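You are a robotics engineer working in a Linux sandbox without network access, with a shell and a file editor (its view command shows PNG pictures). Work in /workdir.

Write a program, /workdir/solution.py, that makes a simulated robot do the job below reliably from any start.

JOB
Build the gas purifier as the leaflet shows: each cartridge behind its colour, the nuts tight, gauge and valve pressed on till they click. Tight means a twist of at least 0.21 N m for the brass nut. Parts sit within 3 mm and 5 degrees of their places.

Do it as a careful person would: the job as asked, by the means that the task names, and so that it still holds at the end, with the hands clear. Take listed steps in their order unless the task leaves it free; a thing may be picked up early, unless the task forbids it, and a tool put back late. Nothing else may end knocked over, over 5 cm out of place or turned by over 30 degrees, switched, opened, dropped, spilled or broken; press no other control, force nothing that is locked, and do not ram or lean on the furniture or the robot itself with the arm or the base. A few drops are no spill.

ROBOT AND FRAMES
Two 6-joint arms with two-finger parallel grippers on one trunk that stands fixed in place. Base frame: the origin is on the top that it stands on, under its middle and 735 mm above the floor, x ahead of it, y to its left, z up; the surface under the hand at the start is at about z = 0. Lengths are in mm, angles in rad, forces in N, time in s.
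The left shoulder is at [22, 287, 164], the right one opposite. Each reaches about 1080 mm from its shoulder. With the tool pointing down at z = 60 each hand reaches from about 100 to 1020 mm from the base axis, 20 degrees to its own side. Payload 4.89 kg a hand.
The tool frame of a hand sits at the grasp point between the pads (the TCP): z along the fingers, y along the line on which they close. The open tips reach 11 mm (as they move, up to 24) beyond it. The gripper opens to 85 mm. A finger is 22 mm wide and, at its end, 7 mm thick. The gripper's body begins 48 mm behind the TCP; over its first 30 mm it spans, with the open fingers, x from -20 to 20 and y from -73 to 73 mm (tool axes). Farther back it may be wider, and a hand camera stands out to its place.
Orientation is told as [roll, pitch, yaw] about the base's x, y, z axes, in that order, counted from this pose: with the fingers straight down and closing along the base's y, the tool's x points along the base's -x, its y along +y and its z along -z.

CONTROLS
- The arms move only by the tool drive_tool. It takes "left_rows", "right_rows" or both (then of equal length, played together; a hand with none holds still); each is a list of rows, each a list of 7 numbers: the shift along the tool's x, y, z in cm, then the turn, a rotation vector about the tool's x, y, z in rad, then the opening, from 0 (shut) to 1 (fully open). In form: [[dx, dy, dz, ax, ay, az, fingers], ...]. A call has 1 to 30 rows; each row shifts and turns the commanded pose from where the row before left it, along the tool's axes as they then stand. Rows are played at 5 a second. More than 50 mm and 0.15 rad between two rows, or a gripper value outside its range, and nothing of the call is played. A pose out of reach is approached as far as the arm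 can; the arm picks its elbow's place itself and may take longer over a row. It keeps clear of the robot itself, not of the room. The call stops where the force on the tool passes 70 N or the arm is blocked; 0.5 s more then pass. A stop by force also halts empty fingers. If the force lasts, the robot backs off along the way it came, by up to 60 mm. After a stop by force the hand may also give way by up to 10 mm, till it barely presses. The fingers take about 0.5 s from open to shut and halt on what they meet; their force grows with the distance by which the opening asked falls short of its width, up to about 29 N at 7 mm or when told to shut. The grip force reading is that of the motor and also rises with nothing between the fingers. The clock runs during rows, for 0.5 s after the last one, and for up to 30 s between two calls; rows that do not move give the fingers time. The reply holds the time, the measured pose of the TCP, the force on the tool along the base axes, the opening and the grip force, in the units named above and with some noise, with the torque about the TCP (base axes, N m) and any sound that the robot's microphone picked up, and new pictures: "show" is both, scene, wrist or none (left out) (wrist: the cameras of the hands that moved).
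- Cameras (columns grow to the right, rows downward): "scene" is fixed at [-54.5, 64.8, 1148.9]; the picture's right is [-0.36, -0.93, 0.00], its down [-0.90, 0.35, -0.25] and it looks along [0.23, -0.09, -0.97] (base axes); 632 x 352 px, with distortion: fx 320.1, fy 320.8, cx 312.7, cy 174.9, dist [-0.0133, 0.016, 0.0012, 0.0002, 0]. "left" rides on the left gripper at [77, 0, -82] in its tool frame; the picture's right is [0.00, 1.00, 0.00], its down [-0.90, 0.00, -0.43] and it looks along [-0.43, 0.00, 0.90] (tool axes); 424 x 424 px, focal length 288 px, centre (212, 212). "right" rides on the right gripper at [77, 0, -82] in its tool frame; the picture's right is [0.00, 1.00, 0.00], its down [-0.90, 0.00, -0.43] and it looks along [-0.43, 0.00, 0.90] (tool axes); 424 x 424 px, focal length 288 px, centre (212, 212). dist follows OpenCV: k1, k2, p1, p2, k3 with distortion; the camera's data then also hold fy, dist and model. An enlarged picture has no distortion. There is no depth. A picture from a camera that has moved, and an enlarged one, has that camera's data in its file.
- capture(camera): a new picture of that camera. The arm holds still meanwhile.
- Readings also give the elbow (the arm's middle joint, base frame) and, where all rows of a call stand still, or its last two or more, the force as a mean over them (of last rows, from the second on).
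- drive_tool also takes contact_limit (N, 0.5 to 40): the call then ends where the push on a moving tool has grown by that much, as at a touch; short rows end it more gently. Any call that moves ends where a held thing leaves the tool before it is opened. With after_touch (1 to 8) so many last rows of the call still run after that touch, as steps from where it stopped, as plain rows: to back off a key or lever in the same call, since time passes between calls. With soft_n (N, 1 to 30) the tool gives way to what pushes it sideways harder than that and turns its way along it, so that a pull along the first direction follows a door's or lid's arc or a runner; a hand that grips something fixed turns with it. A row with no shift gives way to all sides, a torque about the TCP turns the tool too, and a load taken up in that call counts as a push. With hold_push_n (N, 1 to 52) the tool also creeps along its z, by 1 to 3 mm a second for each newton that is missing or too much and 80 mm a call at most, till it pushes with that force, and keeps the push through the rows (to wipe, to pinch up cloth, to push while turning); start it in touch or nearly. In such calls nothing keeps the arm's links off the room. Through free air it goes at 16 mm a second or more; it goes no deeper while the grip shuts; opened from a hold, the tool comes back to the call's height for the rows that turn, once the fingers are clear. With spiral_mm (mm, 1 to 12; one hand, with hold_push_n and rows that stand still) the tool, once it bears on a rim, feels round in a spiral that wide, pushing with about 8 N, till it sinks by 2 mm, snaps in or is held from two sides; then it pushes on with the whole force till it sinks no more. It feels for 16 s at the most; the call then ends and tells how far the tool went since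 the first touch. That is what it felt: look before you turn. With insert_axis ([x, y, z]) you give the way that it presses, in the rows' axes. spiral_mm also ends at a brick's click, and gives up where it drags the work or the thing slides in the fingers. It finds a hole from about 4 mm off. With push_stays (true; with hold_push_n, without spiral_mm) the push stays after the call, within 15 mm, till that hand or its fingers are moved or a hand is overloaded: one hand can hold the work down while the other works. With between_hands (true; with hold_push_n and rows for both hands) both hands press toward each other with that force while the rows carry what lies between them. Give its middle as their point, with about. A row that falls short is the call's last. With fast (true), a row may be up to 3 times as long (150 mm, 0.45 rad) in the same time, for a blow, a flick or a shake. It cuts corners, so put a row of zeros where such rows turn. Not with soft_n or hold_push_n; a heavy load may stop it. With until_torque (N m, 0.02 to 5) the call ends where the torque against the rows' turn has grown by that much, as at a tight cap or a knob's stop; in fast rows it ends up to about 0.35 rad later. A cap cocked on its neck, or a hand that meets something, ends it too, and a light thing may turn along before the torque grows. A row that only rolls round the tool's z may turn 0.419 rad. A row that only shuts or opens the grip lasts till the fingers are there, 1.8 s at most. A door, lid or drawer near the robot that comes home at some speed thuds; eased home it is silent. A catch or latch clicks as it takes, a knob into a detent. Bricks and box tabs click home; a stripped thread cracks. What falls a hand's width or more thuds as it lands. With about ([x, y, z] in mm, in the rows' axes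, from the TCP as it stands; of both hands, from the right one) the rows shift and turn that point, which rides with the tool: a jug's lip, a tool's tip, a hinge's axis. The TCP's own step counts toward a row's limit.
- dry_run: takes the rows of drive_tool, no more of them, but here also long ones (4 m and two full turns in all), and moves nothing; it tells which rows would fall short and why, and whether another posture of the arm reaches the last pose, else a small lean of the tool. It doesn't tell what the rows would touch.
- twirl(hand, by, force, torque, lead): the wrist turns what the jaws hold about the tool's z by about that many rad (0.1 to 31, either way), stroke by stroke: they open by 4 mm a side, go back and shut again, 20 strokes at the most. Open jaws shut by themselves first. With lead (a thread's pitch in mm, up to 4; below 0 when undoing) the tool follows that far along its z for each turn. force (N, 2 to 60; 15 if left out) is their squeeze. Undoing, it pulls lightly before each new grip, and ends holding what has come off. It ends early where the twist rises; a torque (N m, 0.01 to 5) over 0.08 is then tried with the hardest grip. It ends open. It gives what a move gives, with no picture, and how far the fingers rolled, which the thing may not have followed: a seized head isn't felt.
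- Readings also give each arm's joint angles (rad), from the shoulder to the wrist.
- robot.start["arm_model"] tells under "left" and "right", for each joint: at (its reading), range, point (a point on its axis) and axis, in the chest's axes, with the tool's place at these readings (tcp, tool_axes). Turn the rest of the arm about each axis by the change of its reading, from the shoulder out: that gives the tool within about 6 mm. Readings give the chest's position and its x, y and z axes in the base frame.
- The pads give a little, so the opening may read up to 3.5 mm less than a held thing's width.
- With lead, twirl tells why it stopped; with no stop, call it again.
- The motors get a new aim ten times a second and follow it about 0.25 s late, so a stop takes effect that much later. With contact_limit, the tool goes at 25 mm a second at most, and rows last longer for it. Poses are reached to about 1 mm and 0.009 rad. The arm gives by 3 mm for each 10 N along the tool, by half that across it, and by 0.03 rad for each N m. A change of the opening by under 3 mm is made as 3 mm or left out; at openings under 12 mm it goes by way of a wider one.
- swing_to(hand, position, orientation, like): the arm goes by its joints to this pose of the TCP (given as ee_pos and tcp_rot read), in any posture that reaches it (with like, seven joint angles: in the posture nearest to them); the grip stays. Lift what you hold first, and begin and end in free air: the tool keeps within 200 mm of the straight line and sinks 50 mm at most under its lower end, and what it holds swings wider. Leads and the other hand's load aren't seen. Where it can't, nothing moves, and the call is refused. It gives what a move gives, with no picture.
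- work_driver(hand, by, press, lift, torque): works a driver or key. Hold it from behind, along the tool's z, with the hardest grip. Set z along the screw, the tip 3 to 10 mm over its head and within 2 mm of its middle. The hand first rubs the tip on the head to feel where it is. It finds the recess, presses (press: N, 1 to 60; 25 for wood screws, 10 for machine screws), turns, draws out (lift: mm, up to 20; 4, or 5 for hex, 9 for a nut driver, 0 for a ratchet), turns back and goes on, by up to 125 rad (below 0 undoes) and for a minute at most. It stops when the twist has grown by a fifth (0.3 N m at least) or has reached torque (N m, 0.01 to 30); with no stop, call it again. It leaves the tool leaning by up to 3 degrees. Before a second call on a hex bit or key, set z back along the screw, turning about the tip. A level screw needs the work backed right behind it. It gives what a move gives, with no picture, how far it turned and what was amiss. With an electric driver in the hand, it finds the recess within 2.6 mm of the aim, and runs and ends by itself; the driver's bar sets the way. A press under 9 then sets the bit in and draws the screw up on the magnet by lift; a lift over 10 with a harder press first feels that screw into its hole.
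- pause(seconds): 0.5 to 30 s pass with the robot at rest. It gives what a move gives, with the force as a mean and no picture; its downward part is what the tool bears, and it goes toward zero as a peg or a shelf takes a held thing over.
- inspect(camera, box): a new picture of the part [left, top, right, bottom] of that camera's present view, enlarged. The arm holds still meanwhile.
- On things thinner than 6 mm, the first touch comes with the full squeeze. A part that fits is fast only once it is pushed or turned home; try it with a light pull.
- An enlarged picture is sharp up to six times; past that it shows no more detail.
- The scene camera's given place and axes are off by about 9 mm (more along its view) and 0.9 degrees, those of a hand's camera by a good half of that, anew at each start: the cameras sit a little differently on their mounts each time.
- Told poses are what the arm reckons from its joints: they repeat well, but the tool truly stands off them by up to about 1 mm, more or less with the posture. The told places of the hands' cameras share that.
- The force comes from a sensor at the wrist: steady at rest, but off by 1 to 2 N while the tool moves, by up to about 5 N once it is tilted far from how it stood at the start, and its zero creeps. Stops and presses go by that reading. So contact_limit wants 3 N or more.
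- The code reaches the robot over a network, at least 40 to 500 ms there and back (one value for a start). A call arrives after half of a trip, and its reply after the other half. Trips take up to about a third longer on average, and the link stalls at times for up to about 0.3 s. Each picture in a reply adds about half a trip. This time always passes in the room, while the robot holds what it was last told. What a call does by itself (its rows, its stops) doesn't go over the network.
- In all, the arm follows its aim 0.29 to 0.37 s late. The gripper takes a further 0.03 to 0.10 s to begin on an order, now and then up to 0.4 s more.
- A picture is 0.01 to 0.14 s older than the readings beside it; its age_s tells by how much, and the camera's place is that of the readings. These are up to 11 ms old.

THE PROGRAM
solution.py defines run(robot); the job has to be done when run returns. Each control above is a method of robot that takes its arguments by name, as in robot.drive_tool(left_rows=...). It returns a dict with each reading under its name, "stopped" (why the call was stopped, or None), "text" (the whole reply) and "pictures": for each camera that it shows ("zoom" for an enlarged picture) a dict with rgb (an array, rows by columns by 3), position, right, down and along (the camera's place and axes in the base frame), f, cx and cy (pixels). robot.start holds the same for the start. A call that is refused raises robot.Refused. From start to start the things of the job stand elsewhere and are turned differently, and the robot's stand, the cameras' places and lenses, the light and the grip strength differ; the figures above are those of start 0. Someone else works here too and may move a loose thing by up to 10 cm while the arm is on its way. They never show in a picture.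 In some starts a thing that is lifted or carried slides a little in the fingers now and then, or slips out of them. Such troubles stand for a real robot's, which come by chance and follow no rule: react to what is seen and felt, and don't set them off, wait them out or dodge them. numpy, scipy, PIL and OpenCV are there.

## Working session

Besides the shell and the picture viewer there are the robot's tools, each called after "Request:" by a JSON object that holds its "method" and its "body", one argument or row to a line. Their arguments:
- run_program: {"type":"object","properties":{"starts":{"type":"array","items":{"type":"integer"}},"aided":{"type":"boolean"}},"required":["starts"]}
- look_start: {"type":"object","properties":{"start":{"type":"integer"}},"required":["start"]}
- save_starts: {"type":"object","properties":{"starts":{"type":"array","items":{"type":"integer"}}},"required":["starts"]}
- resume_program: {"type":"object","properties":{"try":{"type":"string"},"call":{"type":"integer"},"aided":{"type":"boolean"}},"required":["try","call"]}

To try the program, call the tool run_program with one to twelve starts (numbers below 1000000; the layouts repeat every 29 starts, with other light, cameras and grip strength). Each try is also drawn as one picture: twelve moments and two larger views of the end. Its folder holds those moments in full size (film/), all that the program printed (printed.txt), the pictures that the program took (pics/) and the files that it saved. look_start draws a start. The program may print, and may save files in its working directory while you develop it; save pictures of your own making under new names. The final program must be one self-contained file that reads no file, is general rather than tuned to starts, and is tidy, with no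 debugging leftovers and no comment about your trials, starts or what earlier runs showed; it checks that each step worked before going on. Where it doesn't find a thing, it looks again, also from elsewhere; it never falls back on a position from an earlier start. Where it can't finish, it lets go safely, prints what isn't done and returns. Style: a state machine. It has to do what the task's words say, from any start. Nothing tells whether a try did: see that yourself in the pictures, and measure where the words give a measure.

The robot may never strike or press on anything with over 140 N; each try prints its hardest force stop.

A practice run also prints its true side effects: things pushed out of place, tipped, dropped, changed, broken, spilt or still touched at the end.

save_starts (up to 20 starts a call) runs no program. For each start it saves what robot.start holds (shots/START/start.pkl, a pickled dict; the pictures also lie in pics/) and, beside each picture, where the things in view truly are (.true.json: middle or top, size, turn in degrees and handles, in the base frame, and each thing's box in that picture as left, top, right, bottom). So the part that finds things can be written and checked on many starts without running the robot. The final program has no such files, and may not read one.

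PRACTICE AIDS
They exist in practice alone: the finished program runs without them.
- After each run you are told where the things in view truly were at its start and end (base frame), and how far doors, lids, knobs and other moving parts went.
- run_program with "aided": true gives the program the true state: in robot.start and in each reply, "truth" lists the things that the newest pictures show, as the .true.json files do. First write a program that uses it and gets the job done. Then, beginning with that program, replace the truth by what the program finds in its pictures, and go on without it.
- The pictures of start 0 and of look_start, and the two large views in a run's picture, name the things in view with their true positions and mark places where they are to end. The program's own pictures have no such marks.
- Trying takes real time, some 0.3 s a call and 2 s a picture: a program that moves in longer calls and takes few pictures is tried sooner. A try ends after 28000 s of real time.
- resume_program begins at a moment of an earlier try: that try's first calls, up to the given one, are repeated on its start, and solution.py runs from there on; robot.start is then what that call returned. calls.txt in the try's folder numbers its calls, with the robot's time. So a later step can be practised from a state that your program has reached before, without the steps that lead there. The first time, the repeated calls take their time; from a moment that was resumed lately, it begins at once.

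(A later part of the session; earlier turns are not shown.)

```bash
cd /workdir && ls && wc -l src/*.py dev/*.py && cat mk.sh
```

```text
__pycache__
dev
mk.sh
pics
runs
shots
solution.py
src
start0
v
   195 src/a_kin.py
   108 src/b_space.py
   288 src/c_view.py
   166 src/d1_manifold.py
    96 src/d2_boards.py
   179 src/d3_parts.py
   242 src/d4_finding.py
   267 src/e_motion.py
   194 src/f_cell.py
   319 src/g_plan.py
   467 src/h_job.py
    27 dev/an.py
    21 dev/cell0.py
    75 dev/cell1.py
     6 dev/crop.py
    21 dev/data.py
    25 dev/drop.py
    61 dev/dropmany.py
    18 dev/e1.py
    27 dev/e10.py
    18 dev/e11.py
    26 dev/e2.py
    12 dev/e3.py
     5 dev/e4.py
    14 dev/e5.py
    16 dev/e6.py
    14 dev/e7.py
    14 dev/e8.py
    17 dev/e9.py
     1 dev/full.py
    21 dev/lay.py
    24 dev/m1.py
    16 dev/mont.py
    21 dev/off.py
    11 dev/p1.py
    38 dev/p2.py
    12 dev/p3.py
    72 dev/rec.py
    26 dev/rl.py
    27 dev/s1.py
    10 dev/sh.py
     9 dev/sub.py
    24 dev/t_any.py
    11 dev/t_brd.py
     9 dev/t_brd2.py
    13 dev/t_det.py
    43 dev/t_dry.py
    30 dev/t_fit.py
    26 dev/t_flip.py
    43 dev/t_geo.py
    17 dev/t_held.py
    14 dev/t_held2.py
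    19 dev/t_kin.py
    10 dev/t_man.py
    15 dev/t_p2.py
    15 dev/t_p3.py
    43 dev/t_plan.py
    16 dev/t_pr.py
    24 dev/t_pr2.py
    28 dev/t_rest.py
     7 dev/t_rt.py
    18 dev/t_srv.py
    20 dev/t_tip.py
    26 dev/t_v18.py
    11 dev/why.py
    18 dev/whymove.py
    14 dev/whyplan.py
    51 dev/xlib.py
  3791 total
#!/bin/sh
cd /workdir && cat src/*.py dev/rec.py dev/$1.py > solution.py && python3 -m py_compile solution.py
```

```bash
cd /workdir && cat src/h_job.py
```

```text
# ---------------------------------------------------------------- the job

FIRST_LOOKS = ((-0.1, 0.0), (-0.6, 0.0), (-0.6, 0.5))
OVERVIEWS = {"right": ((0.0, -0.55), (0.0, -0.1), (0.6, -0.1), (0.6, -0.6), (1.15, -0.6), (1.15, -0.2), (-0.6, -0.6)),
             "left": ((0.5, -0.6), (0.5, -0.1), (0.0, -0.1), (0.0, -0.55), (-0.7, -0.6))}
CALIBRATION_VIEWS = 8
CALIBRATION_RANGE, SEARCH_RANGE, CLOSE_RANGE = (250.0, 370.0), (260.0, 420.0), (190.0, 300.0)
MOST_SEARCHES, MOST_PLANS, MOST_TROUBLES = 16, 60, 25
FEEL_BEYOND, LIGHT_PULL, PRESS_FORCES = 14.0, 4.0, (24.0, 32.0, 40.0)
THREAD_PITCH, THREAD_START, TIGHT_TORQUE = 1.25, 151.5, 0.3
STARTING_PUSH, STARTING_TURN = 6.0, 2.0
SEAT_TOLERANCE, MOST_SWING = 2.5, 0.06


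class State(Enum):
    SURVEY = auto()
    CALIBRATE = auto()
    CHOOSE = auto()
    SEARCH = auto()
    EXAMINE = auto()
    APPROACH = auto()
    GRASP = auto()
    CARRY = auto()
    SET_DOWN = auto()
    ALIGN = auto()
    LOWER = auto()
    THREAD = auto()
    TIGHTEN = auto()
    PRESS = auto()
    RELEASE = auto()
    VERIFY = auto()
    RECOVER = auto()
    WITHDRAW = auto()
    DONE = auto()


class Job:
    """The state machine: each state is a method of its name that gives the next state."""

    def __init__(self, robot):
        self.cell = Cell(robot)
        self.steps = None
        self.plan, self.thorough, self.plans_made, self.troubles = None, False, 0, 0
        self.shunned, self.views = [], []
        self.searched, self.guesses, self.dismissed = [], [], []
        self.searches_left = MOST_SEARCHES
        self.grip, self.fastened = None, False

    def run(self):
        state = State.SURVEY
        while state is not State.DONE:
            try:
                state = getattr(self, state.name.lower())()
            except Trouble as trouble:
                print(f"{state.name.lower()}: {trouble}")
                self.troubles += 1
                if self.plan and state is not State.CARRY:
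                    self.shun(self.plan.pick if state in (State.APPROACH, State.GRASP) else self.plan.place)
                state = State.RECOVER if self.troubles < MOST_TROUBLES + 5 else State.WITHDRAW

    # -- getting to know the cell

    def survey(self):
        """Looks over the table from high up. The arms turn only after a first look for tall things."""
        cell, self.views = self.cell, []
        for arm in cell.arms.values():
            inward = next((angle for angle in arm.joints[0] - np.arange(0, 1, 0.05)
                           if arm.clearance(high_pose(angle))[0] > 0), arm.joints[0])
            for lean, sway in FIRST_LOOKS:
                if arm.route(high_pose(inward, lean, sway)) is not None:
                    arm.travel(high_pose(inward, lean, sway))
                    self.views.append(cell.look(arm))
            cell.park(arm)
        self.take_stock(TALL_PARTS)
        for hand, poses in OVERVIEWS.items():
            for pose in poses + cell.random.normal(0, 0.15 * min(self.troubles, 1), np.shape(poses)):
                if cell.reach(cell.arms[hand], high_pose(*pose)):
                    self.views.append(cell.look(cell.arms[hand]))
            self.take_stock(TALL_PARTS if hand == "right" else ALL_PARTS)
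        if cell.manifold is None:
            raise Trouble("the manifold is not to be seen")
        cell.floor = 0.0
        cell.widen_work_area([part.middle for part in cell.loose] + list(cell.manifold.envelope().corners()))
        cell.map_bare_table(self.views)
        return State.CHOOSE

    def take_stock(self, kinds):
        """Finds the manifold, the leaflets and these kinds of part in the views so far."""
        cell = self.cell
        values, share = max(map(spot_manifold, self.views), key=lambda spotted: spotted[1], default=(None, 0.0))
        if share > 0.5:
            cell.manifold = Manifold(values)
            for view in self.views:
                cell.manifold.add_view(view)
            cell.manifold.calibrate(cell.arms)
            for view in self.views:
                view.refresh()
        points = raised_points(self.views)
        if cell.manifold is not None:
            points = points[cell.manifold.envelope().distance(points) > 20]
        cell.boards = find_boards(points)
        cell.loose = sight_parts(self.views, kinds, [], cell.fixed())

    def calibrate(self):
        """Measures the manifold and both cameras from close views, and reads the colour labels."""
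        cell, manifold = self.cell, self.cell.manifold
        middle, front = manifold.point([-20, 0, 55]), -heading(manifold.yaw)
        for arm in cell.arms.values():
            views = []
            for _ in range(CALIBRATION_VIEWS):
                if cell.go_to_see(arm, middle, CALIBRATION_RANGE, views):
                    views.append(cell.look(arm, manifold.envelope().corners()))
                    manifold.add_view(views[-1])
        manifold.calibrate(cell.arms)
        for hand in ("right", "right", "left", "left", "right"):
            arm, views = cell.arms[hand], [view for view, _ in manifold.views]
            if manifold.read_labels() is None and cell.go_to_see(arm, middle, SEARCH_RANGE, views, front):
                manifold.add_view(cell.look(arm, manifold.envelope().corners()))
        colours = manifold.read_labels()
        manifold.views.clear()
        if colours is None:
            self.troubles += MOST_TROUBLES // 3
            raise Trouble("the colour labels cannot be read")
        self.steps = [[Seat(CARTRIDGES[colour], rod) for colour, rod in zip(colours, RODS)],
                      *([Seat(kind, rod) for rod in RODS] for kind in (SLEEVE, LID, NUT)),
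                      [Seat(VALVE, RELIEF_PORT), Seat(GAUGE, GAUGE_PORT)]]
        return State.CHOOSE

    def search(self):
        """Looks for the missing parts from one more place. What was no such part is passed over for a while."""
        cell, target = self.cell, self.search_target()
        self.searched.append(target)
        self.searches_left -= 1
        view = self.look_at(target, SEARCH_RANGE, self.views)
        dismissed = [guess for guess, search in self.dismissed if search > len(self.searched) - 6]
        self.guesses = cell.sight_missing([view], dismissed, GOOD_LIKENESS) if view else []
        if self.views and not self.guesses and len(self.searched) > 1:
            self.guesses = cell.sight_missing(self.views, dismissed, FAINT_LIKENESS)
        return State.EXAMINE if self.guesses else State.CHOOSE

    def examine(self):
        """Looks closely, from two or three sides, whether a likeness is the missing part and how it rests."""
        cell, guess, views, part = self.cell, self.guesses.pop(0), [], None
        extent = Post(guess.middle, np.hypot(guess.kind.radius, guess.kind.height / 2), guess.kind.height)
        with cell.supposing(None, guess):
            while not part and len(views) < 3 and self.look_at(guess.middle, CLOSE_RANGE, views, extent.corners()):
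                part = identify(views, guess, cell.fixed() + cell.loose) if len(views) > 1 else None
        if part:
            cell.add_found(part)
        else:
            self.dismissed.append((guess, len(self.searched)))
        return State.EXAMINE if self.guesses else State.CHOOSE

    def search_target(self):
        """Where a lost part was last seen, or else the nearest place that has been seen least."""
        cell = self.cell
        if cell.lost and len(self.searched) < 2:
            return at_height(cell.lost[-1].middle, 25.0)
        spots = np.concatenate([TABLE_GRID, np.full(TABLE_GRID.shape[:2] + (1,), 25.0)], -1)[25::8, ::8]
        seen = np.zeros(spots.shape[:2])
        for view in self.views:
            sharpness = np.minimum(400 / np.linalg.norm(spots - view.place, axis=-1), 1.0) ** 2
            seen += sharpness * view.sample(view.without(cell.fixed() + cell.loose), view.project(spots))
        centre = cell.lost[-1].middle if cell.lost else cell.manifold.point([0, 0, 0])
        cost = seen + np.linalg.norm(spots - centre, axis=-1) / 200
        for target in self.searched:
            cost += 3 * (np.linalg.norm(spots - target, axis=-1) < 90)
        bases = [Post(arm.kinematics.foot, 80.0, 100.0) for arm in cell.arms.values()]
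        cost[np.min([thing.distance(spots) for thing in cell.fixed() + cell.loose + MAST + bases], 0) < 12] = np.inf
        return spots[np.unravel_index(cost.argmin(), cost.shape)]

    def look_at(self, target, distances, views, points=None):
        """Adds to the views one of the target from a new side, and gives it; None if neither hand gets a sight."""
        for hand in ("right", "left"):
            arm = self.cell.arms[hand]
            if self.cell.go_to_see(arm, target, distances, views):
                views.append(self.cell.look(arm, points))
                return views[-1]
        return None

    # -- deciding

    def choose(self):
        """Finds what is missing first; then plans the next move of the leaflet's first open step."""
        cell, self.plan = self.cell, None
        if self.troubles >= MOST_TROUBLES or self.plans_made >= MOST_PLANS:
            return State.WITHDRAW
        if cell.missing() and self.searches_left > 0:
            return State.SEARCH
        if self.steps is None:
            return State.CALIBRATE
        if not cell.missing():
            self.searched, self.dismissed, self.views, self.searches_left = [], [], [], MOST_SEARCHES
        seats = next(filter(None, ([seat for seat in step if not seat.done] for step in self.steps)), [])
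        self.plan, self.thorough = Planner(cell, self.shunned).next_plan(seats), False
        if self.plan is None or self.plan.room < FAIR_ROOM:
            plan = Planner(cell, self.shunned, thorough=True).next_plan(seats)
            if plan and (self.plan is None or plan.room > self.plan.room):
                self.plan, self.thorough = plan, True
        self.plans_made += 1
        return State.APPROACH if self.plan else State.WITHDRAW

    # -- taking a part

    def approach(self):
        """Goes over the part, and looks from two heights whether it and its neighbours are still there."""
        cell, plan, arm = self.cell, self.plan, self.plan.arm
        cell.park(cell.arms[OTHER[arm.name]], plan.parking)
        arm.set_opening(plan.pick.opening)
        arm.travel(plan.pick.far_joints(arm))
        known, view = len(cell.loose), cell.look(arm)
        cell.recheck(view)
        if len(cell.loose) == known and self.follow_part(view, 16):
            arm.go(plan.pick.backed(plan.pick.clear), plan.pick.axes)
            if self.follow_part(cell.look(arm, plan.part.corners()), 6):
                return State.GRASP
            arm.go(plan.pick.backed(plan.pick.far))
        if len(cell.loose) < known:
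            self.views, self.searches_left = [], self.searches_left + 2
        return State.CHOOSE

    def follow_part(self, view, within):
        """Moves the grasp to where the view shows the part; False if a new plan is needed."""
        cell, plan, part = self.cell, self.plan, self.plan.part
        found = measure_resting(view, part, cell.fixed() + cell.loose, within)
        if found is None:
            self.shun(plan.pick)
            cell.lose(part)
            if sum(flat_distance(position, plan.pick.position) < 25 for _, position, _ in self.shunned) > 4:
                cell.look_alikes.append(part)
            return False
        before, part.foot, part.axis = part.axis, found.foot, found.axis
        axes = turn_between(before * [1, 1, 0], part.axis * [1, 1, 0]) @ plan.pick.axes
        same_rest = before @ part.axis > 0.3 and abs(before[2] - part.axis[2]) < 0.05
        pick = Planner(cell, [], self.thorough).pick_anew(plan, axes) if same_rest else None
        if pick is None or pick.room < min(plan.pick.room - 2, FAIR_ROOM):
            return False
        plan.pick = pick
        return True

    def shun(self, stance):
        self.shunned.append((self.plan.arm.name, stance.position, stance.axes))

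    def grasp(self):
        """Takes the part and lifts it."""
        plan = self.plan
        self.take(plan.part, plan.pick, plan.pick.position)
        self.cell.loose.remove(plan.part)
        plan.arm.go(plan.pick.backed(plan.pick.far))
        return State.CARRY

    def take(self, part, stance, position):
        """Comes down round the part, shuts the fingers, and notes how it shows between them."""
        arm, self.fastened = self.plan.arm, False
        arm.settle(position + stance.clear * stance.way, stance.axes)
        if arm.feel(-stance.way, stance.clear, 0.0, 3.0) and np.linalg.norm(arm.position - position) > 2:
            raise Trouble(f"the hand met something on its way to the {part.kind.name}")
        arm.settle(position, stance.axes)
        hold = part.into(arm.position, arm.axes)
        arm.set_opening(0)
        if not arm.grips(part.kind):
            raise Trouble(f"the fingers did not shut on the {part.kind.name}")
        arm.held = Part(hold.kind, hold.foot * [1, 0, 1], unit(hold.axis * [1, 0, 1]))
        self.grip = Grip(self.cell.look(arm, arm.carried().corners()), arm.held)

    def check_grip(self):
        """Looks whether the part has moved between the pads; False if that cannot be told."""
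        arm = self.plan.arm
        seen = self.grip.measure(self.cell.look(arm, self.grip.held.out_of(arm.position, arm.axes).corners()))
        arm.held = seen or arm.held
        return seen is not None

    def carry(self):
        """Takes the part over its place. One that has shifted too much to be fitted is taken back."""
        plan, arm = self.plan, self.plan.arm
        arm.travel(plan.place.far_joints(arm))
        seen = self.check_grip()
        if not seen:
            self.shun(plan.place)
        if plan.seat and not (seen and np.linalg.norm(arm.held.axis - plan.hold.axis) < MOST_SWING):
            raise Trouble(f"the {plan.part.kind.name} has shifted in the fingers")
        return State.ALIGN if plan.seat else State.SET_DOWN

    # -- putting a part in its place

    def set_down(self):
        """Lowers the part until the table bears it, and lets go."""
        arm, place, outcome = self.plan.arm, self.plan.place, self.plan.outcome
        axes = turn_between(place.axes @ arm.held.axis, outcome.axis) @ place.axes
        arm.go(outcome.foot - axes @ arm.held.foot + 30 * place.way, axes)
        if not arm.feel(-place.way, 30.0, FEEL_BEYOND):
            raise Trouble(f"the {outcome.kind.name} did not come to rest on the table")
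        self.cell.loose.append(Part.resting(outcome.kind, arm.carried().middle, outcome.axis).settled())
        self.let_go(place)
        return State.CHOOSE

    def let_go(self, stance):
        arm = self.plan.arm
        arm.held = None
        arm.set_opening(stance.opening)
        self.draw_back(stance)

    def draw_back(self, stance):
        arm = self.plan.arm
        arm.go(arm.position + max((stance.backed(stance.far) - arm.position) @ stance.way, 0.0) * stance.way)

    def seat_point(self, height):
        return self.cell.manifold.point([*self.plan.seat.spot, height], self.plan.arm.name)

    def align(self):
        """Holds the part upright just over its rod or port."""
        plan, arm = self.plan, self.plan.arm
        axes = turn_between(plan.place.axes @ arm.held.axis, UP) @ plan.place.axes
        entry = self.seat_point(self.cell.manifold.pins[plan.seat.spot].top + 4)
        arm.settle(entry - axes @ arm.held.foot, axes, arm.held.foot)
        return State.LOWER

    def lower(self):
        """Lowers the part until it bears; where that is on an edge, feels round for the way in."""
        arm, kind = self.plan.arm, self.plan.seat.kind
        deepest, highest = {NUT: (NUT.seat, THREAD_START + 1.8), GAUGE: (GAUGE.seat, PORT_TOP - 5),
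                            VALVE: (VALVE.seat, PORT_TOP - 5)}.get(kind, (kind.seat, kind.seat + SEAT_TOLERANCE))
        for spiral in (3.0, 5.0, None):
            if not arm.feel(-UP, arm.carried().foot[2] - deepest, FEEL_BEYOND):
                break
            self.check_grip()
            if min(arm.carried().foot[2], self.grip.held.out_of(arm.position, arm.axes).foot[2]) < highest:
                return {NUT: State.THREAD, GAUGE: State.PRESS, VALVE: State.PRESS}.get(kind, State.RELEASE)
            if spiral:
                arm.push(9.0, spiral_mm=spiral, insert_axis=(-UP @ arm.axes).tolist())
                arm.go(arm.position + 2 * UP)
                highest = max(highest, kind.seat + 2 * SEAT_TOLERANCE)
        raise Trouble(f"the {kind.name} does not go down on its place")

    def thread(self):
        """Starts the nut under a light push, and keeps hold of it until a light pull shows that it has caught."""
        arm = self.plan.arm
        for _ in range(2):
            arm.push(STARTING_PUSH)
            ahead = arm.free_roll(STARTING_TURN)
            back = arm.free_roll(ahead - STARTING_TURN)
            for angle in filter(None, (back, ahead - back)):
                arm.roll(angle, hold_push_n=STARTING_PUSH)
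            if self.holds_fast():
                return State.TIGHTEN
        raise Trouble("the nut does not catch the thread")

    def tighten(self):
        """Screws the nut down, setting the hand back on the rod's line between calls."""
        arm, hold = self.plan.arm, self.plan.hold
        height, arm.held = THREAD_START - 0.4, None
        for turns in (0.5, 2.5, 2.5, 1.5, 1.5, 1.5, 1.5):
            reply = self.cell.call("twirl", hand=arm.name, by=2 * np.pi * turns, lead=THREAD_PITCH,
                                   torque=TIGHT_TORQUE)
            arm.asked_opening = arm.opening
            self.fastened = "torque asked" in (reply["stopped"] or "")
            if self.fastened:
                return State.RELEASE
            if "nothing" in (reply["stopped"] or ""):
                break
            height = max(height - abs(reply["fingers rolled"]) / (2 * np.pi) * THREAD_PITCH, NUT.seat + 1)
            arm.settle(self.seat_point(height + hold.foot[2]), turn_between(arm.axes[:, 2], -UP) @ arm.axes)
        raise Trouble("the nut does not come tight")

    def press(self):
        """Presses the gauge or valve on until it clicks, and tries it with a light pull."""
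        arm = self.plan.arm
        for force in PRESS_FORCES:
            clicked = "snap" in arm.push(force)["text"]
            home = arm.carried().foot[2] < arm.held.kind.seat + SEAT_TOLERANCE
            self.fastened = (clicked or home) and self.holds_fast()
            if self.fastened:
                return State.RELEASE
        raise Trouble(f"the {arm.held.kind.name} does not click on")

    def holds_fast(self):
        """Whether the part in the hand stands a light pull."""
        arm = self.plan.arm
        for _ in range(14):
            arm.go(arm.position + 1.0 * UP)
            if arm.reading("force")[2] < -LIGHT_PULL:
                arm.go(arm.position - 1.5 * UP)
                return True
        return False

    def release(self):
        self.let_go(self.plan.place)
        return State.VERIFY

    def verify(self):
        """Checks in pictures that the part sits on its place. One that sits high or loose is taken again."""
        cell, plan, arm, kind = self.cell, self.plan, self.plan.arm, self.plan.seat.kind
        part, seen, self.views = Part(kind, self.seat_point(kind.seat), UP), None, []
        with cell.supposing(None, Part(kind, part.at(8.0), UP)):
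            for again in range(3):
                if again and not cell.go_to_see(arm, part.at(kind.height), CLOSE_RANGE, self.views):
                    break
                self.views.append(cell.look(arm, part.corners()))
                seen = measure_seated(self.views[-1], part, cell.loose[:-1] + cell.boards) or seen
                if seen and abs(seen.foot[2] - part.foot[2]) < SEAT_TOLERANCE:
                    break
            if seen:
                arm.travel(plan.place.far_joints(arm))
        if seen is None:
            cell.lose(Part.resting(kind, part.foot, UP))
            return State.CHOOSE
        rise = seen.foot[2] - part.foot[2]
        if rise < SEAT_TOLERANCE + 1.5 if self.fastened else rise < SEAT_TOLERANCE and kind not in FASTENERS:
            plan.seat.done = True
            cell.fitted.append(part)
            self.searches_left += 2
            return State.CHOOSE
        self.troubles += 1
        if self.troubles >= MOST_TROUBLES:
            return State.WITHDRAW
        self.take(seen, plan.place, plan.place.position + rise * UP)
        return State.LOWER

    # -- setbacks and the end

    def recover(self):
        """Backs the hand away. A part still in it goes back on the table; any other is sought anew."""
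        cell, plan = self.cell, self.plan
        if plan is None:
            return State.CHOOSE if cell.surroundings else State.SURVEY
        arm, kind = plan.arm, plan.part.kind
        gaps = [flat_distance(stance.position, arm.position) for stance in (plan.pick, plan.place)]
        stance = (plan.pick, plan.place)[int(np.argmin(gaps))] if min(gaps) < 60 else None
        taken = plan.part not in cell.loose and kind in cell.missing()
        on_seat = taken and plan.seat and gaps[1] < 25
        if arm.held and arm.grips(kind):
            if stance:
                self.draw_back(stance)
            self.plan = Planner(cell, self.shunned).put_back(plan)
            return State.CARRY if self.plan else State.WITHDRAW
        if on_seat:
            return State.RELEASE
        if taken:
            cell.lose(Part.resting(kind, arm.position, UP))
            self.views, self.searches_left = [], self.searches_left + 2
        arm.held = None
        arm.set_opening(plan.pick.opening)
        if stance:
            self.draw_back(stance)
        return State.CHOOSE

    def withdraw(self):
        """Leaves the hands empty and high over the work, and tells what is not done."""
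        for arm in self.cell.arms.values():
            try:
                if arm.held:
                    arm.feel(-UP, arm.carried().corners()[:, 2].min(), FEEL_BEYOND)
                    arm.held = None
                    arm.set_opening(arm.opening + AMPLE_SLACK)
                self.cell.park(arm)
            except Trouble as trouble:
                print(trouble)
        left = ["all of it"] if self.steps is None else [seat.kind.name for step in self.steps for seat in step
                                                         if not seat.done]
        print(f"Not done: {', '.join(left)}." if left else "The purifier is built.")
        return State.DONE


def run(robot):
    Job(robot).run()
```

```bash
cd /workdir && cat src/g_plan.py
```

```text
# ---------------------------------------------------------------- planning the handling

PAD_HALF_WIDTH, PAD_LENGTH, OVER_TABLE = 11.0, 37.0, 2.5
AMPLE_ROOM, FAIR_ROOM, SCANT_ROOM = 10.0, 6.0, 2.5
HOVER_MORE, OVER_PIN = 55.0, 25.0
AMPLE_SLACK, SCANT_SLACK = 22.0, 11.0
ALL_YAWS = np.arange(24) * np.pi / 12
FITTING_LEANS = (0.0, -0.25, 0.25, -0.5, 0.5)
STEEP_LEANS, MORE_LEANS = (-0.75, -1.0), (-0.9, -1.1, -1.2, -0.65, 0.65, 0.8)


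@dataclass(eq=False)
class Seat:
    """A place on the manifold for one part: on the rod or port at `spot`."""
    kind: Kind
    spot: tuple
    done: bool = False


@dataclass
class Stance:
    """A pose of the tool at a part's place, the fingers' opening there, and the straight way out of it."""
    position: np.ndarray
    axes: np.ndarray
    opening: float
    way: np.ndarray
    clear: float
    far: float
    room: float = 0.0

    def backed(self, distance):
        return self.position + distance * self.way

    def far_joints(self, arm):
        return arm.kinematics.inverse(self.backed(self.far), self.axes)


@dataclass
class Plan:
    """How one arm takes a part to its seat or, with no seat, to a better place on the table."""
    arm: Arm
    parking: np.ndarray
    part: Part
    hold: Part
    pick: Stance
    place: Stance
    seat: Seat = None

    @property
    def room(self):
        return min(self.pick.room, self.place.room)

    @property
    def outcome(self):
        return self.hold.out_of(self.place.position, self.place.axes)


def finger_tips(opening):
    return np.array([[x, 0.0, tip_reach(opening)] for x in (-PAD_HALF_WIDTH, PAD_HALF_WIDTH)])


def hold_for(part, axes, leans):
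    """The part in the tool frame, as much on the pads as the table allows at each of these leans."""
    kind, tips = part.kind, finger_tips(2 * part.kind.radius)
    hold = Part(kind, -kind.band.mean() * (part.axis @ axes), part.axis @ axes)
    shifts = np.array([[x, 0.0, z] for x in np.arange(-14, 14.5) for z in np.arange(-5, 40, 0.5)])
    band = hold.foot + kind.band[:, None] * hold.axis + shifts[:, None]
    depth = np.minimum(PAD_HALF_WIDTH - np.abs(band[..., 0]),
                       PAD_LENGTH / 2 - np.abs(band[..., 2] - tips[0, 2] + PAD_LENGTH / 2))
    on_pads = step_up(depth, 0.0, 1.5).mean(1)
    for lean in leans:
        up = tool_axes(0.0, lean)[2]
        on_pads *= (tips @ up).min() - (hold.corners() @ up).min() - shifts @ up >= OVER_TABLE
    best = np.argmax(on_pads - 0.006 * np.abs(shifts[:, 0]) + 0.001 * shifts[:, 2])
    hold.foot = hold.foot + shifts[best]
    return hold if on_pads[best] > 0.45 else None


def best_of(plans, enough=AMPLE_ROOM):
    """The first plan with enough room, or else the roomiest, or None."""
    best = None
    for plan in plans:
        if best is None or plan.room > best.room:
            best = plan
        if best.room >= enough:
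            break
    return best


class Planner:
    """Finds grasps and ways for the cell as it stands now.

    A thorough one tries more turns of the tool, and opens the fingers less."""

    def __init__(self, cell, shunned, thorough=False):
        self.cell, self.shunned, self.thorough = cell, shunned, thorough
        self.yaws = np.arange(72) * np.pi / 36 if thorough else ALL_YAWS
        self.leans = FITTING_LEANS + STEEP_LEANS + (MORE_LEANS if thorough else ())
        self.known_parkings, self.known_fits, self.known_outcomes = {}, {}, {}

    def crews(self):
        """Each arm with each parked posture of the other."""
        for hand in ("right", "left"):
            if hand not in self.known_parkings:
                self.known_parkings[hand] = list(self.cell.parkings(self.cell.arms[OTHER[hand]]))
            for parking in self.known_parkings[hand]:
                yield self.cell.arms[hand], parking

    def stances(self, arm, parking, hold, poses, ignore, lift=None):
        """The stances that put the held part's foot as in `poses` (foot, tool axes), the best first."""
        options, corners, tips = [], hold.corners(), finger_tips(30)
        opening = 2 * hold.kind.radius + (SCANT_SLACK if self.thorough else AMPLE_SLACK)
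        for foot, axes in poses:
            for way in [UP] + ([-axes[:, 2]] if lift is None and axes[2, 2] > -0.99 else []):
                clear = (corners @ (way @ axes)).max() - (tips @ (way @ axes)).min() + 12
                far = max(lift or 0.0, clear + HOVER_MORE)
                options.append(Stance(foot - axes @ hold.foot, axes, opening, way, clear, far))
        places = np.array([option.backed(np.linspace(0, option.far, 5)[:, None]) for option in options])
        turns = np.array([[option.axes] * 5 for option in options])
        joints = arm.kinematics.inverse(places, turns)
        joints[np.ptp(joints[..., 5], axis=1) > 2] = np.nan
        joints[np.isnan(joints).any((1, 2))] = np.nan
        rooms = arm.clearance(joints.reshape(-1, 6), hand_balls(opening), ignore, parking, None)
        rooms = rooms.reshape(len(options), -1).min(1)
        if lift is None and rooms.max() >= SCANT_ROOM:
            rooms = np.minimum(rooms, self.load_room(hold, places, turns, ignore))
        for option, room in zip(options, rooms):
            failures = sum(hand == arm.name and np.linalg.norm(option.position - position) < 30
                           and np.abs(option.axes - axes).max() < 0.3 for hand, position, axes in self.shunned)
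            option.room = min(room, SCANT_ROOM + 0.75 - 0.5 * failures) if failures else room
        rooms = np.array([option.room for option in options])
        merit = np.minimum(rooms, 25) - np.nan_to_num(np.abs(joints[:, 0, 5] - arm.joints[5]) + np.abs(joints[:, 0, 5]))
        return [options[k] for k in np.argsort(-merit) if rooms[k] >= SCANT_ROOM]

    def load_room(self, hold, places, turns, ignore):
        """Room round the held part on its way up; it need not have more than where it rests."""
        load = hold.balls()
        centres = places[:, :, None] + np.einsum("...ij,nj->...ni", turns, load[:, :3])
        balls = np.concatenate([centres, np.broadcast_to(load[:, 3:], centres.shape[:-1] + (1,))], -1)
        gaps = least_gap(MAST + self.cell.obstacles(ignore), [balls.reshape(-1, len(load), 4)]).reshape(len(places), -1)
        return np.where(gaps < gaps[:, :1] - 2, gaps, np.inf).min(1)

    def stack_at(self, seat):
        """The seat's rod or port and the parts that are on it."""
        pin = self.cell.manifold.pins[seat.spot]
        return [pin] + [part for part in self.cell.fitted if flat_distance(part.foot, pin.place) < 10]

    def fit_stances(self, arm, parking, hold, lean, seat):
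        key = (arm.name, parking[0], lean, seat)
        if key not in self.known_fits:
            foot = self.cell.manifold.point([*seat.spot, seat.kind.seat], arm.name)
            stack = self.stack_at(seat)
            self.known_fits[key] = self.stances(arm, parking, hold, [(foot, tool_axes(yaw, lean)) for yaw in self.yaws],
                                                stack, stack[0].top - seat.kind.seat + OVER_PIN)
        return self.known_fits[key]

    @staticmethod
    def gets_to(arm, parking, pick):
        """Whether the arm has a free way to the part."""
        return arm.route(pick.far_joints(arm), riding=riding_balls(pick.opening), other_joints=parking) is not None

    @staticmethod
    def gets_on(plan):
        """Whether the arm has a free way on with the part."""
        arm, riding = plan.arm, riding_balls(2 * plan.part.kind.radius, plan.hold)
        return arm.route(plan.place.far_joints(arm), plan.pick.far_joints(arm), riding=riding, ignore=[plan.part],
                         other_joints=plan.parking) is not None

    def fits(self, part, seat):
        """Plans that take the part straight to its seat. What is screwed or pressed is held upright."""
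        if not part.upright:
            return
        for lean in (0.0,) if part.kind in FASTENERS else FITTING_LEANS:
            hold = hold_for(part, tool_axes(0.0, lean), [lean])
            for arm, parking in self.crews() if hold else ():
                places = self.fit_stances(arm, parking, hold, lean, seat)
                poses = [(part.foot, tool_axes(yaw, lean)) for yaw in self.yaws]
                picks = self.stances(arm, parking, hold, poses, [part]) if places else []
                plans = (Plan(arm, parking, part, hold, pick, place, seat) for pick, place in zip(picks[:3], places * 3)
                         if self.gets_to(arm, parking, pick))
                yield from islice(filter(self.gets_on, plans), 1)

    def free_spots(self, part):
        """Places on the bare table that are well clear of everything, the handiest first."""
        spots = np.concatenate([TABLE_GRID, np.full(TABLE_GRID.shape[:2] + (1,), 15.0)], -1)[::5, ::5]
        inside = ConvexHull(np.array(self.cell.work_places)[:, :2]).equations
        bases = [Post(arm.kinematics.foot, 190.0, 100.0) for arm in self.cell.arms.values()]
        gaps = np.min([thing.distance(spots) for thing in self.cell.obstacles([part]) + MAST + bases], 0)
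        gaps = np.minimum(gaps, self.cell.bare_table[::5, ::5] + 25) - part.kind.radius
        free = (gaps > 45) & ((spots[..., :2] @ inside[:, :2].T + inside[:, 2]).max(-1) < 30)
        away = np.linalg.norm(spots - at_height(part.middle, 15), axis=-1)
        free &= (away > 50) | (not part.upright)
        cost = away - 4 * np.minimum(gaps, 90)
        chosen = []
        for spot in spots[free][np.argsort(cost[free])]:
            if all(flat_distance(spot, other) > 55 for other in chosen):
                chosen.append(spot)
        return chosen

    def handy_spots(self, part, seat):
        """The free spots at which an arm that reaches the seat can take the part upright, and its room at the seat."""
        spots, handy, seat_room = self.free_spots(part)[:40], set(), 0.0
        hold = hold_for(Part.resting(part.kind, np.zeros(3), UP), tool_axes(0.0), [0.0])
        poses = [(at_height(spot, 0), tool_axes(yaw)) for spot in spots for yaw in ALL_YAWS[1::6]]
        for hand in HANDS if spots else ():
            for arm, parking in self.crews():
                places = self.fit_stances(arm, parking, hold, 0.0, seat) if arm.name == hand else []
                if places and self.gets_to(arm, parking, places[0]):
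                    picks = [s for s in self.stances(arm, parking, hold, poses, [part]) if s.room >= 1.5 * AMPLE_ROOM]
                    handy |= {k for k, spot in enumerate(spots) for s in picks if flat_distance(s.position, spot) < 20}
                    seat_room = max(seat_room, places[0].room)
                    break
        return [spots[k] for k in sorted(handy)], seat_room

    def turns(self, part):
        """Ways to take the part up and set it down: tool yaws, the lean at first and the lean at last."""
        if part.upright:
            return [(self.yaws, lean, lean) for lean in self.leans]
        if part.lying:
            yaw, rise = np.arctan2(part.axis[1], part.axis[0]), np.arccos(part.axis[2])
            swings = [([yaw], rise), ([yaw + np.pi], -rise)]
        else:
            yaw, swings = None, [(self.yaws, np.pi / 2), (self.yaws, -np.pi / 2)]
        turns = [(yaws, *(lean, lean - abs(swing))[::-int(np.sign(swing))])
                 for lean in (0.55, 0.4, 0.7) for yaws, swing in swings]
        return turns + ([([yaw, yaw + np.pi], lean, lean) for lean in (0.0, -0.4, 0.4)] if part.lying else [])

    def moves(self, part, spots, helps):
        """Plans that set the part down on one of the spots so that it `helps`, nearer to upright if they can."""
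        for yaws, lean, last_lean in self.turns(part) if spots else ():
            hold = hold_for(part, tool_axes(yaws[0], lean), [lean, last_lean])
            for arm, parking in self.crews() if hold else ():
                poses = [(part.foot, tool_axes(yaw, lean)) for yaw in yaws
                         if np.allclose(tool_axes(yaw, lean) @ hold.axis, part.axis, atol=0.05)]
                picks = [pick for pick in self.stances(arm, parking, hold, poses, [part])[:3]
                         if self.gets_to(arm, parking, pick)]
                plans = (Plan(arm, parking, part, hold, picks[0], place)
                         for place in self.rests(arm, parking, part, hold, last_lean, spots)) if picks else ()
                yield from islice((plan for plan in islice(plans, 24) if helps(plan) and self.gets_on(plan)), 1)

    def rests(self, arm, parking, part, hold, lean, spots):
        """Stances that set the held part down on the spots: a few for each, ample room first."""
        scant = []
        for spot in spots:
            poses = [(Part.resting(part.kind, spot, axes @ hold.axis).foot, axes)
                     for axes in (tool_axes(yaw, lean) for yaw in ALL_YAWS[::2])]
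            places = [place for place in self.stances(arm, parking, hold, poses, [part]) if place.way is UP]
            for place in places[:6 if hold.out_of(*poses[0]).lying else 1]:
                if place.room >= AMPLE_ROOM:
                    yield place
                else:
                    scant.append(place)
        yield from scant

    def pick_anew(self, plan, axes):
        """The plan's grasp at its part's present place, with the tool's axes as given, or None."""
        picks = self.stances(plan.arm, plan.parking, plan.hold, [(plan.part.foot, axes)], [plan.part])
        return next((pick for pick in picks if pick.way @ plan.pick.way > 0.99), None)

    def put_back(self, plan):
        """A plan that sets the part in the hand down as it rested before, on its old place or a free one, or None."""
        arm, part, pick = plan.arm, plan.part, plan.pick
        hold, lean = part.into(pick.position, pick.axes), -np.arcsin(pick.axes[2, 0])
        for place in islice(self.rests(arm, plan.parking, part, hold, lean, [part.middle] + self.free_spots(part)), 30):
            if arm.route(place.far_joints(arm)) is not None:
                return Plan(arm, plan.parking, part, hold, pick, place)
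        return None

    def afterwards(self, move, question):
        """The answer of a planner for the cell as the move would leave it."""
        key = (move.part, *np.round([*move.outcome.foot, *10 * move.outcome.axis]))
        if key not in self.known_outcomes:
            moved = move.outcome.settled()
            with self.cell.supposing(move.part, moved):
                self.known_outcomes[key] = question(Planner(self.cell, self.shunned), moved)
        return self.known_outcomes[key]

    def relays(self, part, seat):
        """Moves after which the part is easy to fit, or at least one turn nearer to upright."""
        def progress(planner, moved):
            if moved.upright:
                return planner.fit_room(moved, seat) >= min(AMPLE_ROOM, seat_room - 1)
            return not part.lying or any(planner.moves(moved, spots[:6], lambda move: move.outcome.upright))

        spots, seat_room = self.handy_spots(part, seat)
        return self.moves(part, spots, lambda move: self.afterwards(move, progress))

    def clearings(self, pairs):
        """Moves that take away another part that bars the way to one of these parts or seats."""
        def unbarred(planner, _=None):
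            return any(planner.fit_room(part, seat) > 0 or (not part.upright and any(planner.relays(part, seat)))
                       for part, seat in pairs if part in self.cell.loose)

        places = [part.middle for part, _ in pairs] + [self.stack_at(seat)[0].place for _, seat in pairs]
        places += [arm.kinematics.foot for arm in self.cell.arms.values()]
        gaps = {other: min(flat_distance(other.middle, place) for place in places) for other in self.cell.loose}
        for other in sorted(gaps, key=gaps.get):
            with self.cell.supposing(other):
                bars = gaps[other] < 260 and unbarred(Planner(self.cell, self.shunned))
            if bars:
                self.known_outcomes = {}
                yield from self.moves(other, self.free_spots(other), lambda move: self.afterwards(move, unbarred))

    def fit_room(self, part, seat):
        plan = best_of(self.fits(part, seat))
        return plan.room if plan else 0.0

    def next_plan(self, seats):
        """The best next move toward filling one of these seats, or None."""
        pairs = [(part, seat) for seat in seats for part in self.cell.loose if part.kind is seat.kind]
        first_pairs = list({part: seat for part, seat in reversed(pairs)}.items())
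        plan = best_of(plan for pair in first_pairs for plan in self.fits(*pair))
        if plan is None or plan.pick.room < AMPLE_ROOM:
            move = best_of(move for pair in first_pairs for move in self.relays(*pair))
            if move and (plan is None or move.room > plan.room + 4):
                return move
        return plan or best_of(self.clearings(first_pairs))
```

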